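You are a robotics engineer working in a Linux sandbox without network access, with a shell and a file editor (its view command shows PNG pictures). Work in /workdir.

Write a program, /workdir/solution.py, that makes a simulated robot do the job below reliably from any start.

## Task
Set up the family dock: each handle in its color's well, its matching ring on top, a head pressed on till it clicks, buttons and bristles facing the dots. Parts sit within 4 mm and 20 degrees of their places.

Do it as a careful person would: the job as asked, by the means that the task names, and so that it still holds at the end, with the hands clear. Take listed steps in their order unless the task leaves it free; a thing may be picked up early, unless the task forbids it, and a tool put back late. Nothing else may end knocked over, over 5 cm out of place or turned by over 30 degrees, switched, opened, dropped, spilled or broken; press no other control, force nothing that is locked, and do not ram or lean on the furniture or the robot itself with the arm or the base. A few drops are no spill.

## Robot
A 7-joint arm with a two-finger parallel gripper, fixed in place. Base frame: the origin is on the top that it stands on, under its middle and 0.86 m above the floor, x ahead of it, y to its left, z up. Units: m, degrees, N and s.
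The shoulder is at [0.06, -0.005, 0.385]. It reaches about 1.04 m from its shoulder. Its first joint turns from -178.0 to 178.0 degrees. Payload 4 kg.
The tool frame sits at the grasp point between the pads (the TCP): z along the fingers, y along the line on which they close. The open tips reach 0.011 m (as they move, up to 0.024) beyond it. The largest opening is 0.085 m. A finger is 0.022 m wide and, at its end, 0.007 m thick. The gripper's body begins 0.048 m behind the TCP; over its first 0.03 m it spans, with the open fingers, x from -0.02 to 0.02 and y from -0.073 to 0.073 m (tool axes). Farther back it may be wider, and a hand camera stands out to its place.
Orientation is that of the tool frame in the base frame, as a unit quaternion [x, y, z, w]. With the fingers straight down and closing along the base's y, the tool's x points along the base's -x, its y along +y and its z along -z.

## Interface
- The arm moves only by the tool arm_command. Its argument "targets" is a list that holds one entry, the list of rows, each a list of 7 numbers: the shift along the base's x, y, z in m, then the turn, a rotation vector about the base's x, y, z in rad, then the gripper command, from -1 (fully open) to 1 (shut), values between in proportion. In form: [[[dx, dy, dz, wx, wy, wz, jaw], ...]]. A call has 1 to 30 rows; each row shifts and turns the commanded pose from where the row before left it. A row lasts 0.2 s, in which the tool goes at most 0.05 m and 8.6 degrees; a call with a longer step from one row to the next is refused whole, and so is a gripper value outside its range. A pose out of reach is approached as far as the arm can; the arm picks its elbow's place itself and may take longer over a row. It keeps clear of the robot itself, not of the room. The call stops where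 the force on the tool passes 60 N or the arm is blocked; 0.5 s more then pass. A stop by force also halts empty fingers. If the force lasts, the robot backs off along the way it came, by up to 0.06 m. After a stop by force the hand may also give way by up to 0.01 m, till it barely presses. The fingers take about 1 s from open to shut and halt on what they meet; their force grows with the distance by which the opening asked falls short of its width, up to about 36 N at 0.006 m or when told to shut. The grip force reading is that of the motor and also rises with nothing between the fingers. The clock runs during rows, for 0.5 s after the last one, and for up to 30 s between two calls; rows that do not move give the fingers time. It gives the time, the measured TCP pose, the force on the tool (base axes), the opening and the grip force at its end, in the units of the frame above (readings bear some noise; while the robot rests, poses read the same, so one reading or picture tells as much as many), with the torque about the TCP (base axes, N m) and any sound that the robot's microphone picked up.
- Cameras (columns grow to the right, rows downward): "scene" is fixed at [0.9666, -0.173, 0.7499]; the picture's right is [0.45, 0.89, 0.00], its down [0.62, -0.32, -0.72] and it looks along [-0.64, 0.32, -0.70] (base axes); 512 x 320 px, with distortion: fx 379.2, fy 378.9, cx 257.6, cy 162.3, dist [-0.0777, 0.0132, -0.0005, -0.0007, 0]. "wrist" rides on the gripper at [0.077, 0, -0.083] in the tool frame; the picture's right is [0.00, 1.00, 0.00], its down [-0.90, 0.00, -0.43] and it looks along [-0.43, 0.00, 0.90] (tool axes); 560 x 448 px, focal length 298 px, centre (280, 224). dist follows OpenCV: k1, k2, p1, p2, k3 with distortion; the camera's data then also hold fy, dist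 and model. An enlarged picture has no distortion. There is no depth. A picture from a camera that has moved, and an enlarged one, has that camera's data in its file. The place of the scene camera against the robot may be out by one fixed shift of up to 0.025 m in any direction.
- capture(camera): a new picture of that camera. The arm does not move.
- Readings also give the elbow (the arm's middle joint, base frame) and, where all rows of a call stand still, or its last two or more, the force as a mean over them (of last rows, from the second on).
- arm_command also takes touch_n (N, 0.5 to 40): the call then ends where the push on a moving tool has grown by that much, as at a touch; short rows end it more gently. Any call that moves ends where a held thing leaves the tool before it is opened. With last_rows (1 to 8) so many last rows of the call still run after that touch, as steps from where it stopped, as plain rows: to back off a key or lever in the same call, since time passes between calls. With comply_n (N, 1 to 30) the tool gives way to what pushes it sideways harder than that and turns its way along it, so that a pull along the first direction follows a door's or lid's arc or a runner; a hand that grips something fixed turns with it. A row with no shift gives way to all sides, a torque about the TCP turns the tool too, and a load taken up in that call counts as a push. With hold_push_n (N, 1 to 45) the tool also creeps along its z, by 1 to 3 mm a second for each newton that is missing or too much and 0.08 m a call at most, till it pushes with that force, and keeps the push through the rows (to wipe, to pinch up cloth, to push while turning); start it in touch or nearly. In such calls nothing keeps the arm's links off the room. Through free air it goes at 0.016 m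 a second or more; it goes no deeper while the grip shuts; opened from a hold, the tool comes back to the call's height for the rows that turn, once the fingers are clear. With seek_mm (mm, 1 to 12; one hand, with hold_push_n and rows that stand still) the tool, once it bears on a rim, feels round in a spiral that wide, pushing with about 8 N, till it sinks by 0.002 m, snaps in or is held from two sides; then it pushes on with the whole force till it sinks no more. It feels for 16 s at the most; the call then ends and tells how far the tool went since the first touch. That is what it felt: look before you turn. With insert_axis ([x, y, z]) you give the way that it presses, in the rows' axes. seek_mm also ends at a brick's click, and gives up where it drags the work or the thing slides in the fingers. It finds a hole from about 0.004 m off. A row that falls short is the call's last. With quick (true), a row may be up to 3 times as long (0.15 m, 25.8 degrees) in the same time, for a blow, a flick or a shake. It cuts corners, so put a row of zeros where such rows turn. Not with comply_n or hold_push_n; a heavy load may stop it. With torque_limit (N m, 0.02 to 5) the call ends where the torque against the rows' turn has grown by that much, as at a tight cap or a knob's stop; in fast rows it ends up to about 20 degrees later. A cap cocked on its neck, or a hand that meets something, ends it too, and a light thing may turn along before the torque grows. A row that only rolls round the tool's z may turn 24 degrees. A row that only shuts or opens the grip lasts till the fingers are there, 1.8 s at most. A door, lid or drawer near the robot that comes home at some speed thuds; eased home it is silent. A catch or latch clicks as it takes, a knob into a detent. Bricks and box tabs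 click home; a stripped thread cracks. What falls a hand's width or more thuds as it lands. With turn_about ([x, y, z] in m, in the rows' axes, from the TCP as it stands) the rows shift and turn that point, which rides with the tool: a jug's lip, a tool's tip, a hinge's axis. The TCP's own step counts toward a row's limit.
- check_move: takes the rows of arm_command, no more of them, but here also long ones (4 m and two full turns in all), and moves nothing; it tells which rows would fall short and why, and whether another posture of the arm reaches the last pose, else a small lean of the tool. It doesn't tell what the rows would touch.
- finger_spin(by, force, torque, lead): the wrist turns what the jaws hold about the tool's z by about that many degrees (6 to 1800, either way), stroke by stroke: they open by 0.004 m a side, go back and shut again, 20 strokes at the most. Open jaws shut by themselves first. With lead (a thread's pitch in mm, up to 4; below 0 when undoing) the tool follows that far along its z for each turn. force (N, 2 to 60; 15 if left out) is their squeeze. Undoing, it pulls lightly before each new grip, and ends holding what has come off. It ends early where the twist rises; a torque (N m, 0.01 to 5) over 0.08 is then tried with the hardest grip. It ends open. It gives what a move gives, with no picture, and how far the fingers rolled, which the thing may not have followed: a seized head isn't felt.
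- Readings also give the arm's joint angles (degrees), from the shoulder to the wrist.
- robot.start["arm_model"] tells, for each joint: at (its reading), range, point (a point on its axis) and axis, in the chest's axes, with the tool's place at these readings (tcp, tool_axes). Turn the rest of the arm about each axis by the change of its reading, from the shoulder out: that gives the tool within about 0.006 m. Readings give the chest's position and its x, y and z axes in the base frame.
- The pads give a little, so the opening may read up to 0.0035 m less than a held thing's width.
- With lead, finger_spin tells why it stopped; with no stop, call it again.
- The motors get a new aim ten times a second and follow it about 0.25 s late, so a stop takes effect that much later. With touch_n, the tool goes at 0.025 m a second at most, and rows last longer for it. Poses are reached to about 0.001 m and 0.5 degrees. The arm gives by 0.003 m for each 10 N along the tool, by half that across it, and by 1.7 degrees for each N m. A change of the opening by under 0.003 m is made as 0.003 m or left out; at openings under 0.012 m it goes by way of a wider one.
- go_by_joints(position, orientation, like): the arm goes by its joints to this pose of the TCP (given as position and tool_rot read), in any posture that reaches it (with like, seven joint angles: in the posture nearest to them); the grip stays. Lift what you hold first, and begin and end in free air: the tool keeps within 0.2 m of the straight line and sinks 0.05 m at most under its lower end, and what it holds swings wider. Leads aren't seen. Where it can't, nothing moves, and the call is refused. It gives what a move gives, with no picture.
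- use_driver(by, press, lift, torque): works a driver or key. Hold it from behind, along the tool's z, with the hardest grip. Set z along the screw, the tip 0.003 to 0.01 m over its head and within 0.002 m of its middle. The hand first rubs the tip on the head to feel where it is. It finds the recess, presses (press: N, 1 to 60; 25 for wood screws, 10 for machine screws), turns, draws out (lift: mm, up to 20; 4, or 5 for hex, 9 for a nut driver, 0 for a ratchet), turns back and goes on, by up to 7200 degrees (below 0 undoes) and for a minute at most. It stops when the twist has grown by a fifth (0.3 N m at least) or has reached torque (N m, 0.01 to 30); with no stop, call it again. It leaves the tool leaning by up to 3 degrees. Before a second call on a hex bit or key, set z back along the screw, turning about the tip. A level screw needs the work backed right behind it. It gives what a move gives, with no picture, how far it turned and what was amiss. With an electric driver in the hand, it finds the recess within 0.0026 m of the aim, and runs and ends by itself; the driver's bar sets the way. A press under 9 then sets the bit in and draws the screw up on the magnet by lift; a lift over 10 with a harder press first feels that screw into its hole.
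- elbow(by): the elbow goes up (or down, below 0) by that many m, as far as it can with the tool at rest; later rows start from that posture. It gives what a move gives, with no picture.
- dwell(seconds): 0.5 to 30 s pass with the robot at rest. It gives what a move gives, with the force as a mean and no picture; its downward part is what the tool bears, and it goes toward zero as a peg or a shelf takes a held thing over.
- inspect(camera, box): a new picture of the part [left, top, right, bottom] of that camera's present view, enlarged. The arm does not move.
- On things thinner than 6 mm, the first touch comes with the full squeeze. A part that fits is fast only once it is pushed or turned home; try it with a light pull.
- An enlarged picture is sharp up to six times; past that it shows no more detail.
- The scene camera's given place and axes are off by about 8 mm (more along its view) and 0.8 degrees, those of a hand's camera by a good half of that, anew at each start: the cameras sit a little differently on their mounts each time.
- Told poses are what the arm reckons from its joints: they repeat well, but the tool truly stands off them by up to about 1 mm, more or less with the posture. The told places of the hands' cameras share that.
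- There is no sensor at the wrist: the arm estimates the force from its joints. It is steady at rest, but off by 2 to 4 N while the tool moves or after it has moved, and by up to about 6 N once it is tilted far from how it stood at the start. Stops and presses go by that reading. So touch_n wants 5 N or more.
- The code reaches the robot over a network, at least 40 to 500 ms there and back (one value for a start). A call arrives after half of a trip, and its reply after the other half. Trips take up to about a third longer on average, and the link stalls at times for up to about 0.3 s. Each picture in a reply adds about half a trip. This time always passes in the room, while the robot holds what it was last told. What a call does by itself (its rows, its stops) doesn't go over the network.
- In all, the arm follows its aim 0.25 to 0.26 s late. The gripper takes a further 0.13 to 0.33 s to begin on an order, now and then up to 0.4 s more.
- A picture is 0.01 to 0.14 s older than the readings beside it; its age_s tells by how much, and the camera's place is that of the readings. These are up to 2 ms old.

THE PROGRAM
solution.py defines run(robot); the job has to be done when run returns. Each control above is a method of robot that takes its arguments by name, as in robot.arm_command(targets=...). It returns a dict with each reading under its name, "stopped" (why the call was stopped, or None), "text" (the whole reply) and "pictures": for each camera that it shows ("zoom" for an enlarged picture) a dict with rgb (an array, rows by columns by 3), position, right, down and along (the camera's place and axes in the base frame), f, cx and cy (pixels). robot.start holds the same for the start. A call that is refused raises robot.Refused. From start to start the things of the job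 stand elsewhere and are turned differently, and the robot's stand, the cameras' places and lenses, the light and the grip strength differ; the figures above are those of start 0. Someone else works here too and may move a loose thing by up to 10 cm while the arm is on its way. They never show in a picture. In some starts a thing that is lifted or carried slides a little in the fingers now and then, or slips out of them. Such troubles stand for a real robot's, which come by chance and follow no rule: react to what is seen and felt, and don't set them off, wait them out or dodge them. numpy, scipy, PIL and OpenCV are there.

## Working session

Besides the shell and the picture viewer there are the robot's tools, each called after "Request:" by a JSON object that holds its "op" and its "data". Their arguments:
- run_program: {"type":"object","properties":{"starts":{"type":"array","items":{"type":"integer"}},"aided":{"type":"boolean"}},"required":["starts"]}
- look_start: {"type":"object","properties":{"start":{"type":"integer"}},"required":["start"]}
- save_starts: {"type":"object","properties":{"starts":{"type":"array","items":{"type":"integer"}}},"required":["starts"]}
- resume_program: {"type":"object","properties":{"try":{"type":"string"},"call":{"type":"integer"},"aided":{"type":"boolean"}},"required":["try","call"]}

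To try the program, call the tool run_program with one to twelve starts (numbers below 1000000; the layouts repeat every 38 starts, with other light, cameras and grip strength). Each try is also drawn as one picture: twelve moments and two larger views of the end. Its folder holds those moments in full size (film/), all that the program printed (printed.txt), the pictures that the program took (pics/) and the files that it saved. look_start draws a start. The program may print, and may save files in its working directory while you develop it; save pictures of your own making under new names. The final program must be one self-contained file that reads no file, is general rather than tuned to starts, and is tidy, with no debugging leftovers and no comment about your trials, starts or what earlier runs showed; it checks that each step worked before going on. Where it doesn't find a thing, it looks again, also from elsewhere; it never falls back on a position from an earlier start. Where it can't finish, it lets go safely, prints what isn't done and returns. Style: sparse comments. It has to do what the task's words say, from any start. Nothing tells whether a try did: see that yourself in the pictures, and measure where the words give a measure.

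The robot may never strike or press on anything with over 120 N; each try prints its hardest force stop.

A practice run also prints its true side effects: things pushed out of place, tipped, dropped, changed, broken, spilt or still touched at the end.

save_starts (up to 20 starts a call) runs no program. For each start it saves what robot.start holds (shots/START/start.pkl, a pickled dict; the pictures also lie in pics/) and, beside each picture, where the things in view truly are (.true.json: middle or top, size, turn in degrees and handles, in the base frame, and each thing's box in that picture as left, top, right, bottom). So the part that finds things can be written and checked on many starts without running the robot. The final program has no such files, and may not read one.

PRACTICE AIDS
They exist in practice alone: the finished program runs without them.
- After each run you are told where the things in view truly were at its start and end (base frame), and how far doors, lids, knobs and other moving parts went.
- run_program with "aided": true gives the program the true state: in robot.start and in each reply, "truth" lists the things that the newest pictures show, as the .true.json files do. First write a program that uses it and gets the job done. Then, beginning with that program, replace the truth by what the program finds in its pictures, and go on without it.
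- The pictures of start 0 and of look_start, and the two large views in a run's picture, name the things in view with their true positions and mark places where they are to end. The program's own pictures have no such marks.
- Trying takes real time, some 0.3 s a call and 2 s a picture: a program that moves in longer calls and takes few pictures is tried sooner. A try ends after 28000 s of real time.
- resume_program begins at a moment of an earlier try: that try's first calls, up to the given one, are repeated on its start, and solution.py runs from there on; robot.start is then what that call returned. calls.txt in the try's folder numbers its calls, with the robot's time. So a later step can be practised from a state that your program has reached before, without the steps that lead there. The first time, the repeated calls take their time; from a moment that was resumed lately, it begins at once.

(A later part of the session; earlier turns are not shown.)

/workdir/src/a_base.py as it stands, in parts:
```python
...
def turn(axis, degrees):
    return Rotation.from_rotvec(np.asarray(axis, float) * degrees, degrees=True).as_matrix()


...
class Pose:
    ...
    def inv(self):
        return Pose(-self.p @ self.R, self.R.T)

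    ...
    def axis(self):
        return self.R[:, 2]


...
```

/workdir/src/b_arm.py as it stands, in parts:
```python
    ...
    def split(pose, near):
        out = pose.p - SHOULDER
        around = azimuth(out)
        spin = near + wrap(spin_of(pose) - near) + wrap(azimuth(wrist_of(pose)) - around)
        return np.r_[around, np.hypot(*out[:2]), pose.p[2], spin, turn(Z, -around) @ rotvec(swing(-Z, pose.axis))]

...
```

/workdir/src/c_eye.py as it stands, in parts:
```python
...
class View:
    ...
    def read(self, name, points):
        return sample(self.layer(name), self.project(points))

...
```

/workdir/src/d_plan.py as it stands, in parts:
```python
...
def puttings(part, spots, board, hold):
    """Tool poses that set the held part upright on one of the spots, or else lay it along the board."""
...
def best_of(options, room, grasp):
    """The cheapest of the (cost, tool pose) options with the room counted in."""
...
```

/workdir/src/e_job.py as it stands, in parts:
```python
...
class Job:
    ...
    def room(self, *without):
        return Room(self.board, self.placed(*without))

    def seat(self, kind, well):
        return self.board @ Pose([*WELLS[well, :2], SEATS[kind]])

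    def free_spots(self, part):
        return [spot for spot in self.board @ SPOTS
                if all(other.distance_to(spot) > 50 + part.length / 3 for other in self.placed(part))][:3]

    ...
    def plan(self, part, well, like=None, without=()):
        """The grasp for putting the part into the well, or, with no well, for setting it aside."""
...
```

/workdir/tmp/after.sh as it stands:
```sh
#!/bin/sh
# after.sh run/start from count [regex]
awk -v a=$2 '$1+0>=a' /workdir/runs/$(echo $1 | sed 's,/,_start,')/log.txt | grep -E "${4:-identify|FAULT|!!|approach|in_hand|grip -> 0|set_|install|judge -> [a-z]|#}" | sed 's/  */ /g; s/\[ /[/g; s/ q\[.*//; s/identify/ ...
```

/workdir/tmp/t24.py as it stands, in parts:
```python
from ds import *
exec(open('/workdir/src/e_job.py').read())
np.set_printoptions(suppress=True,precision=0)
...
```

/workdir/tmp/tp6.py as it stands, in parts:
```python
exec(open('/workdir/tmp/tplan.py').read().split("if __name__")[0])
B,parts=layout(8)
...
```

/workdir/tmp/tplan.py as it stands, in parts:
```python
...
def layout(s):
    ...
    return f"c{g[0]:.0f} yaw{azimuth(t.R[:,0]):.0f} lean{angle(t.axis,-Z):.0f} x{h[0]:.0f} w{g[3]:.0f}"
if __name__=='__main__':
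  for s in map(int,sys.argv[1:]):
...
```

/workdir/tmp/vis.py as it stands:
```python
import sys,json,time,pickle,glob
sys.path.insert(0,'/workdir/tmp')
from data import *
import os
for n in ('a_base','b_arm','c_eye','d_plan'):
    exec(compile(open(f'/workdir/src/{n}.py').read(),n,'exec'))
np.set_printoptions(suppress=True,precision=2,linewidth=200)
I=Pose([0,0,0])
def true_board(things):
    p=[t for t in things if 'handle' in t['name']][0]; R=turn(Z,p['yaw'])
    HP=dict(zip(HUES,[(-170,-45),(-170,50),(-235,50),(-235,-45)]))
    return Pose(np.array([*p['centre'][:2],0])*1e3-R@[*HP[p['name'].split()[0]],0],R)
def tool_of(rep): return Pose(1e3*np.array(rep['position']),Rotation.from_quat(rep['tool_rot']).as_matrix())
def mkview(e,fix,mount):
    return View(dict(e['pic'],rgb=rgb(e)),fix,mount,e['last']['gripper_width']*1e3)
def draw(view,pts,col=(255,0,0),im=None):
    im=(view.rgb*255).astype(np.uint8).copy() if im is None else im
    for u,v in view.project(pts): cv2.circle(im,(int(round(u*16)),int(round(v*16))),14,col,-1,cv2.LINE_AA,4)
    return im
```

```bash
cd /workdir && tmp/after.sh 017/43 161 12; tmp/after.sh 017/43 180 10 'approach|!!|id|in_hand'; cd tmp; cat > tp7.py <<'E'
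import sys
exec(open('/workdir/tmp/tplan.py').read().split("if __name__")[0])
exec(open('/workdir/src/e_job.py').read())
kind=sys.argv[1]
for s in map(int,sys.argv[2:]):
    B,parts=layout(s); parts=parts[:8]
    J=Job.__new__(Job); J.board=B; J.held=None; J.parts=parts
    for i,q in enumerate(parts[:4]): q.pose=J.seat('handle',i); q.well=i
    p=parts[3] if kind=='handle' else parts[4]; p.well=None
    for xy,lev in (((-60,-160),0),((60,-160),0),((60,-45),12)):
        out=[]
        for yaw in range(0,360,45):
            R=turn(Z,yaw)@turn(Y,90); p.pose=B@Pose(np.array([*xy,lev+p.radius])-R[:,2]*p.length/2,R)
            g=J.plan(p,None)
            if not g.tool: out.append('--'); continue
            hold=g.tool.inv()@p.pose; t=best_of(puttings(p,J.free_spots(p),B,hold),J.room(p),g)[1]
            out.append(f"{'UP' if (t@hold).axis[2]>.9 else 'lay'}{g.cost:.0f}")
        print(s,xy,*out)
E
(python3 tp7.py handle 5 12 > o1.txt 2>&1 & python3 tp7.py handle 3 33 > o2.txt 2>&1; wait); cat o1.txt o2.txt
```

```text
161 id purple handle q0.84 c[-58.7 -157.1 16.7] t87 y-59  d[-1.5 -0.4 -3.8] t91 y97
161 approach -> cost 31 yaw -0 lean 0 open 43.0 at [15. 0. 13.3]
165 grip -> 0 w25.2
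166 set_down
166 !! Trouble there is no room for the purple handle
167 grip -> 0 w25.2
171 set_aside purple handle
174 id purple handle q0.83 c[-58.9 -156.6 16.2] t88 y-46  d[-1.3 -0.8 -4.3] t91 y95
174 approach -> cost 31 yaw -0 lean 0 open 43.0 at [15. 0. 13.4]
178 grip -> 0 w25.2
179 set_down
179 !! Trouble there is no room for the purple handle
181 lower -> -1.2 side [0.1 0.2] F[0.2 -0.1 0.1] w25.2
184 set_aside purple handle
187 id purple handle q0.84 c[-58.8 -156.4 17.1] t87 y-56  d[-0.7 -0.3 -5.2] t91 y95
187 approach -> cost 31 yaw -0 lean 0 open 43.0 at [15. 0. 13.2]
189 lower -> -1.6 side [0.1 0.9] F[-2.3 0. 0.7] w42.8
192 !! Trouble there is no room for the purple handle
194 lower -> -1.6 side [0.4 0.5] F[-1. 2.6 1.3] w25.2
197 set_aside purple handle
200 id purple handle q0.84 c[-58.7 -156.1 16.1] t88 y-46  d[-0.7 -0.6 -4.2] t91 y95
200 approach -> cost 31 yaw -0 lean 0 open 43.0 at [15. 0. 13.4]
5 (-60, -160) UP9 UP9 UP9 UP20 UP28 UP12 UP12 UP9
5 (60, -160) UP9 UP21 UP9 UP12 UP9 UP9 UP10 UP9
5 (60, -45) lay41 UP40 UP34 lay37 UP37 UP12 UP10 UP12
12 (-60, -160) UP9 UP9 UP9 UP12 UP10 UP9 UP11 UP9
12 (60, -160) UP9 UP21 UP9 UP12 UP9 UP10 UP9 UP9
12 (60, -45) lay41 lay46 UP36 lay37 UP37 UP12 UP9 UP12
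3 (-60, -160) UP9 UP9 UP9 UP12 lay31 UP29 UP11 UP9
3 (60, -160) UP9 UP21 UP9 UP13 UP9 UP9 UP10 UP9
3 (60, -45) lay41 UP40 UP34 lay37 UP37 UP12 UP11 UP12
33 (-60, -160) UP9 UP9 UP10 UP10 lay31 UP11 UP10 UP9
33 (60, -160) UP9 UP21 UP9 UP12 UP9 UP11 UP9 UP9
33 (60, -45) lay41 UP40 UP34 lay37 UP37 UP12 UP10 UP12
```

```bash
cd /workdir; ls; cat build.sh; wc -l src/*; cat src/a_base.py src/b_arm.py
```

```text
build.sh
ex1.py
ex2.py
lib0.py
mont.py
pics
runs
shots
solution.py
src
start0
tmp
#!/bin/sh
# usage: build.sh [dev]
cd /workdir
{ cat src/a_base.py; echo; echo; cat src/b_arm.py src/c_eye.py; echo; echo; cat src/d_plan.py src/e_job.py; } | python3 -c "
import sys,re
s=sys.stdin.read(); sys.stdout.write(re.sub(r'\n{4,}','\n\n\n',s).rstrip()+'\n')" > solution.py
if [ "$1" = dev ]; then { echo; cat src/spy.py src/dev.py; } >> solution.py; fi
if [ "$2" = faults ]; then cat src/faults.py >> solution.py; fi
python3 -c "import ast;ast.parse(open('solution.py').read())" && wc -l solution.py
  164 src/a_base.py
  193 src/b_arm.py
  549 src/c_eye.py
  183 src/d_plan.py
   76 src/dev.py
  512 src/e_job.py
   28 src/faults.py
   27 src/spy.py
  201 src/stub.py
 1933 total
"""Sets up the family dock: handles into their wells, rings onto the handles, heads pressed on.

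Lengths are in mm and angles in degrees. The board's frame has x along the dock and -y towards the dots.
"""
import collections
import copy
import functools
import itertools

import cv2
import numpy as np
from scipy.optimize import linear_sum_assignment
from scipy.spatial.transform import Rotation

X, Y, Z = np.eye(3)

BOARD_TOP, TRAY_TOP, DOCK_TOP, WELL_FLOOR = 12.0, 30.0, 44.0, 22.0
LEVELS = np.array([0, BOARD_TOP, WELL_FLOOR, TRAY_TOP, DOCK_TOP])
WELLS = np.array([[x, 40.0, DOCK_TOP] for x in (-84, -28, 28, 84)])
DOTS = WELLS - 29.05 * Y
RIM_RADIUS, BORE_RADIUS, DOT_RADIUS = 18.0, 14.5, 7.38

# Outlines of the parts as (height over the foot, radius).
PROFILES = {
    'handle': np.array([(0, 0), (0, 13.5), (81, 13.5), (92, 12.7), (116.5, 11.6), (118, 10.3), (118, 5.5),
                        (125, 5.5), (126, 4.8), (126, 2), (142.3, 2), (144, 1.1), (144, 0)], float),
    'ring': np.array([(0, 6.1), (0, 11.2), (8, 11.2), (8, 6.1), (0, 6.1)], float),
    'head': np.array([(0, 0), (0, 8), (13, 8), (24, 5.2), (44, 3.1), (75, 2.5), (75, 0)], float),
}
SEATS = {'handle': WELL_FLOOR, 'ring': WELL_FLOOR + 118, 'head': WELL_FLOOR + 126}

# What the hand keeps off, in the board's frame: x, y, half length, half width, rounding, top, slack.
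FIXTURES = np.array([
    (0, 0, 2000, 2000, 0, 0, 3),
    (0, 0, 270, 100, 0, BOARD_TOP, 3),
    (-202.5, 2.5, 65.5, 80.5, 0, TRAY_TOP, 2),
    (0, 32.7, 118, 33, 0, DOCK_TOP, 2),
    *[(x, -67, 0, 0, 5, 22, 2) for x in (-80, -30, 20, 70)],
    *[(x, y, 0, 0, 3, 24, 2) for x in (170, 235) for y in (-66, 78)],
    (-390, 200, 96, 115, 0, 15, 2),
    (-390, 250, 96, 115, 0, 90, 0),
    (-180, 250, 71, 50, 0, 52, 0),
    (-20, 205, 60, 65, 0, 64, 0),
    (16, 241, 0, 0, 14, 88, 0),
    (160, 220, 60, 80, 0, 43, 0),
    (152, 228, 0, 0, 53, 150, 0),
    (455, 240, 50, 60, 0, 300, 0),
    (490, -35, 0, 0, 43, 90, 0),
    (0, 700, 2000, 460, 0, 2000, 0),
], float)
# The robot's own plate and post, as boxes in the base frame.
STAND = np.array([[(-90, -130, -50), (130, 217, 105)], [(-95, 130, -50), (-15, 210, 2000)]])


class Trouble(Exception):
    """A step did not come out as it should."""


def unit(v):
    return v / (np.linalg.norm(v, axis=-1, keepdims=True) + 1e-12)


def turn(axis, degrees):
    return Rotation.from_rotvec(np.asarray(axis, float) * degrees, degrees=True).as_matrix()


def rotvec(R):
    return Rotation.from_matrix(R).as_rotvec(degrees=True)


def angle(a, b):
    return np.degrees(np.arccos(np.clip(unit(a) @ unit(b), -1, 1)))


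def azimuth(v):
    return np.degrees(np.arctan2(v[1], v[0]))


def wrap(degrees):
    return (degrees + 180) % 360 - 180


def swing(a, b):
    """The shortest rotation that takes direction a to b."""
    return turn(unit(np.cross(a, b)), angle(a, b))


def downward(yaw, pitch=0.0):
    """Fingers down with the camera towards yaw; pitch swings the fingers towards the camera's side."""
    return turn(Z, yaw) @ turn(X, 180) @ turn(Y, pitch)


class Pose:
    def __init__(self, p, R=None):
        self.p = np.array(p, float)
        self.R = np.eye(3) if R is None else R

    def __matmul__(self, other):
        if isinstance(other, Pose):
            return Pose(self @ other.p, self.R @ other.R)
        return np.asarray(other) @ self.R.T + self.p

    def __add__(self, shift):
        return Pose(self.p + shift, self.R)

    def inv(self):
        return Pose(-self.p @ self.R, self.R.T)

    @property
    def axis(self):
        return self.R[:, 2]


RING_FLIP = Pose(8 * Z, turn(X, 180))


class Part:
    """A handle, ring or head. Its pose has the foot as origin, z along its axis and -y as its face."""

    def __init__(self, kind, colour, pose=None):
        self.kind, self.colour = kind, colour
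        self.profile = PROFILES[kind]
        self.length, self.radius = self.profile.max(0)
        self.shown = (0, self.length)
        self.pose, self.faced, self.well, self.flaw, self.failed_grasps = pose, False, None, None, []

    def __str__(self):
        return f'{self.colour} {self.kind}'

    @property
    def centre(self):
        return self.pose @ (self.length / 2 * Z)

    @property
    def tilt(self):
        return angle(self.pose.axis, Z)

    @property
    def fallen(self):
        return self.kind != 'ring' and self.tilt >= 15

    def forget(self):
        self.pose, self.faced, self.well, self.flaw = None, False, None, None

    def distance_to(self, point):
        return np.linalg.norm((np.linspace(*self.ends(self.pose), 12) - point)[:, :2], axis=1).min()

    def radius_at(self, height):
        return np.interp(height, *self.profile[1:3 if self.kind == 'ring' else -1].T, left=0, right=0)

    def ends(self, pose):
        return pose @ np.outer(self.shown, Z)

    def lowest(self, pose):
        heights, radii = self.profile.T
        return pose.p[2] + (heights * pose.axis[2] - radii * np.hypot(*pose.axis[:2])).min()

    def section(self, low, high, colour):
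        """The part as far as it shows between two heights."""
        piece = copy.copy(self)
        piece.shown, piece.colour = (low, high), colour
        return piece


# ---------------------------------------------------------------- the arm

SHOULDER = np.array([60.0, 0.0, 385.0])
UPPER_ARM, FOREARM, WRIST_TO_TCP = 420.8, 314.3, 309.5
TOUCH = 'changed by as much as was asked'
HAND_BODY = np.array([(-20, -14, -95, 20, 14, -62), (-38, -25, -140, 38, 25, -82), (-27, -45, -140, 27, 45, -82),
                      (-56, -18, -128, -30, 18, -82), (62, -15, -124, 106, 15, -80), (36, -15, -132, 62, 15, -108),
                      (36, -52, -178, 82, 52, -126), (-46, -46, -370, 46, 46, -140)]).reshape(-1, 2, 3)


def tip_reach(opening):
    return np.sqrt(57.5 ** 2 - (opening / 2 - 5.5) ** 2) - 33


def finger_boxes(opening):
    """Both fingers as boxes (low corner, high corner) in the tool's frame."""
    w, e = opening / 2, tip_reach(opening)
    one = np.array([(-11, w, e - 38, 11, w + 7.5, e), (-11.5, w + 3, e - 40, 11.5, w + 13, e - 8),
                    (-14.5, w, e - 52, 14.5, w + 33, e - 34), (-20, w, -50, 20, w + 20, e - 38),
                    (-10, w, -50, 10, w + 42, e - 50), (-20, 12, -95, 20, 73, -50)]).reshape(-1, 2, 3)
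    return np.sort(np.concatenate([one, one * [1, -1, 1]]), axis=1)


@functools.cache
def hand_points(opening, shut):
    """Points on the open hand and on its pads half shut, as far forward as the fingers get in shutting."""
    points = []
    for low, high in [*finger_boxes(opening), *finger_boxes((opening + shut) / 2)[::6], *HAND_BODY]:
        step = 7 if high[2] > -60 else 12 if high[2] > -135 else 30
        grid = np.array(list(itertools.product(*[np.linspace(a, b, int((b - a) / step) + 2)
                                                 for a, b in zip(low, high)])))
        rim = (np.isclose(grid, low) | np.isclose(grid, high)).sum(1) >= 2
        points.append(grid[rim | np.isclose(grid[:, 2], high[2])])
    return np.vstack(points) + (tip_reach(shut) - tip_reach(opening)) * Z


def wrist_of(pose):
    return pose.p - WRIST_TO_TCP * pose.axis - SHOULDER


def spin_of(pose):
    """The hand's turn from camera-outward; the last joint ends near 180."""
    return wrap(azimuth(swing(pose.axis, -Z) @ pose.R[:, 0]) - azimuth(wrist_of(pose)))


def posture(pose):
    """The span from shoulder to wrist and the wrist's twist, bend and roll, with the elbow up."""
    wrist = wrist_of(pose)
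    span, hinge = np.linalg.norm(wrist), unit(np.cross(Z, wrist))
    dip = np.degrees(np.arccos(np.clip((span ** 2 + FOREARM ** 2 - UPPER_ARM ** 2) / (2 * span * FOREARM), -1, 1)))
    forearm = unit(turn(hinge, dip) @ wrist)
    R = np.array([np.cross(hinge, forearm), hinge, forearm]) @ pose.R
    side = np.copysign(1, R[0, 2])
    return span, -azimuth(side * R[:, 2]), side * angle(R[:, 2], Z), azimuth(side * R[2])


def strain(pose):
    """Grows as the arm nears its limits; infinite past them."""
    span, twist, bend, roll = posture(pose)
    roomy = 275 < span <= 722 and np.hypot(*wrist_of(pose)[:2]) > 170
    if not roomy or abs(bend) > 106 or max(abs(roll), abs(spin_of(pose))) > 152:
        return np.inf
    return max(0, 300 - span) / 5 + max(0, abs(twist) - 45) / 10


def within_reach(pose):
    """The pose, drawn in towards the base if the arm is too short for it."""
    while np.hypot(*wrist_of(pose)[:2]) > 200:
        span, _, bend, _ = posture(pose)
        if span <= 722 and bend <= 106:
            break
        pose = pose + -4 * unit(wrist_of(pose) * [1, 1, 0])
    return pose


def between(a, b, t):
    return Pose(a.p + (b.p - a.p) * t, turn(rotvec(b.R @ a.R.T), t) @ a.R)


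def degrees_apart(a, b):
    return np.linalg.norm(rotvec(b.R @ a.R.T))


def is_over(a, b, reach, degrees):
    return np.hypot(*(a.p - b.p)[:2]) < reach and degrees_apart(a, b) < degrees


def line(a, b, step=40.0):
    n = int(max(np.linalg.norm(b.p - a.p) / step, degrees_apart(a, b) / 8)) + 1
    return [between(a, b, t) for t in np.arange(1, n + 1) / n]


def sweep(a, b, roll):
    """A way from a to b that goes round the base and never turns the wrist through its end."""
    def split(pose, near):
        out = pose.p - SHOULDER
        around = azimuth(out)
        spin = near + wrap(spin_of(pose) - near) + wrap(azimuth(wrist_of(pose)) - around)
        return np.r_[around, np.hypot(*out[:2]), pose.p[2], spin, turn(Z, -around) @ rotvec(swing(-Z, pose.axis))]

    def join(q):
        R = turn(Z, q[0])
        return Pose(SHOULDER * [1, 1, 0] + R @ [q[1], 0, q[2]], R @ turn(q[4:], 1) @ downward(q[3]))

    q = split(a, roll)
    d = split(b, 0) - q
    length = np.linalg.norm([np.radians(d[0]) * max(q[1], q[1] + d[1]), d[1], d[2]])
    n = int(max(length / 40, (abs(d[0] + d[3]) + np.linalg.norm(d[4:])) / 7.5, abs(d[0]) / 6)) + 1
    return [join(q + d * t) for t in np.arange(1, n + 1) / n]


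class Arm:
    """Moves the arm. `pose` is the measured pose of the tool and `aim` the commanded one."""

    def __init__(self, robot):
        self.robot = robot
        self._read(robot.start)
        self.aim, self.opening, self.heard = self.pose, self.width, ''

    def _read(self, reply):
        self.pose = Pose(1e3 * np.array(reply['position']), Rotation.from_quat(reply['tool_rot']).as_matrix())
        self.width = 1e3 * reply['gripper_width']
        self.force = np.array(reply['wrist_force'])
        self.joints = np.array(reply['joint angles'])

    def _rows(self, path):
        jaw = float(np.clip(1 - 2 * self.opening / 85.3, -1, 1))
        return [[*((b.p - a.p) / 1e3).tolist(), *np.radians(rotvec(b.R @ a.R.T)).tolist(), jaw]
                for a, b in zip([self.aim] + path, path)]

    def follow(self, path, **options):
        """Runs through the poses; gives why it stopped short, or None."""
        self.heard = ''
        for i in range(0, len(path), 30):
            piece = path[i:i + 30]
            reply = self.robot.arm_command(targets=[self._rows(piece)], **options)
            self._read(reply)
            self.heard += str(reply.get('heard', ''))
            stop = reply['stopped'] or next((key for key in reply if 'as far as the arm can' in key), None)
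            if stop:
                way = unit(piece[-1].p - self.aim.p)
                self.aim = self.aim + way * (way @ (self.pose.p - self.aim.p)) if TOUCH in stop else self.pose
                return stop
            self.aim = piece[-1]
        return None

    def move(self, *goals, step=40.0):
        path = [pose for a, b in zip([self.aim, *goals], goals) for pose in line(a, b, step)]
        stop = self.follow(path + path[-1:])
        if stop:
            raise Trouble(f'the arm was stopped ({stop})')

    def lower(self, height, touch=10):
        """Goes straight down to the height or till it touches; gives how far above that it ended."""
        stop = self.follow(line(self.aim, self.aim + (height - self.aim.p[2]) * Z, 5), touch_n=touch)
        if stop and TOUCH not in stop:
            raise Trouble(f'the arm was stopped ({stop})')
        return self.pose.p[2] - height

    def rise(self, by):
        """Goes up by so much, as straight as the arm's length allows."""
        self.move(*map(within_reach, line(self.aim, self.aim + by * Z, 16)))

    def grip(self, opening):
        self.opening = opening
        self.follow([self.aim])

    def can_follow(self, path):
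        coarse = path[::-(len(path) // 30 + 1)][::-1]
        return 'would fall short' not in self.robot.check_move(targets=[self._rows(coarse)])

    def unwind(self, pose):
        """Goes to the pose by the joints, elbow up."""
        like = [azimuth(wrist_of(pose)), 45, 0, 70, *posture(pose)[1:]]
        self._read(self.robot.go_by_joints(position=(pose.p / 1e3).tolist(), like=[float(q) for q in like],
                                           orientation=Rotation.from_matrix(pose.R).as_quat().tolist()))
        self.aim = self.pose

    def travel(self, goal, level):
        """Rises to the level, crosses over and comes down to the goal."""
        up, over = (within_reach(pose + max(level - pose.p[2], 0) * Z) for pose in (self.aim, goal))
        path = line(self.aim, up) + [up] + sweep(up, over, self.joints[6]) + [over] + line(over, goal) + [goal]
        if not self.can_follow(path):
            self.move(within_reach(up + 50 * Z))
            self.unwind(within_reach(over + 50 * Z))
            path = line(self.aim, over) + line(over, goal) + [goal]
        stop = self.follow(path)
        miss = np.linalg.norm(self.pose.p - self.aim.p)
        self.aim = between(self.aim, self.pose, 1 if miss > 2 else 0.3)
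        if stop or miss > 6:
            raise Trouble(f'the arm did not arrive ({stop})')
```

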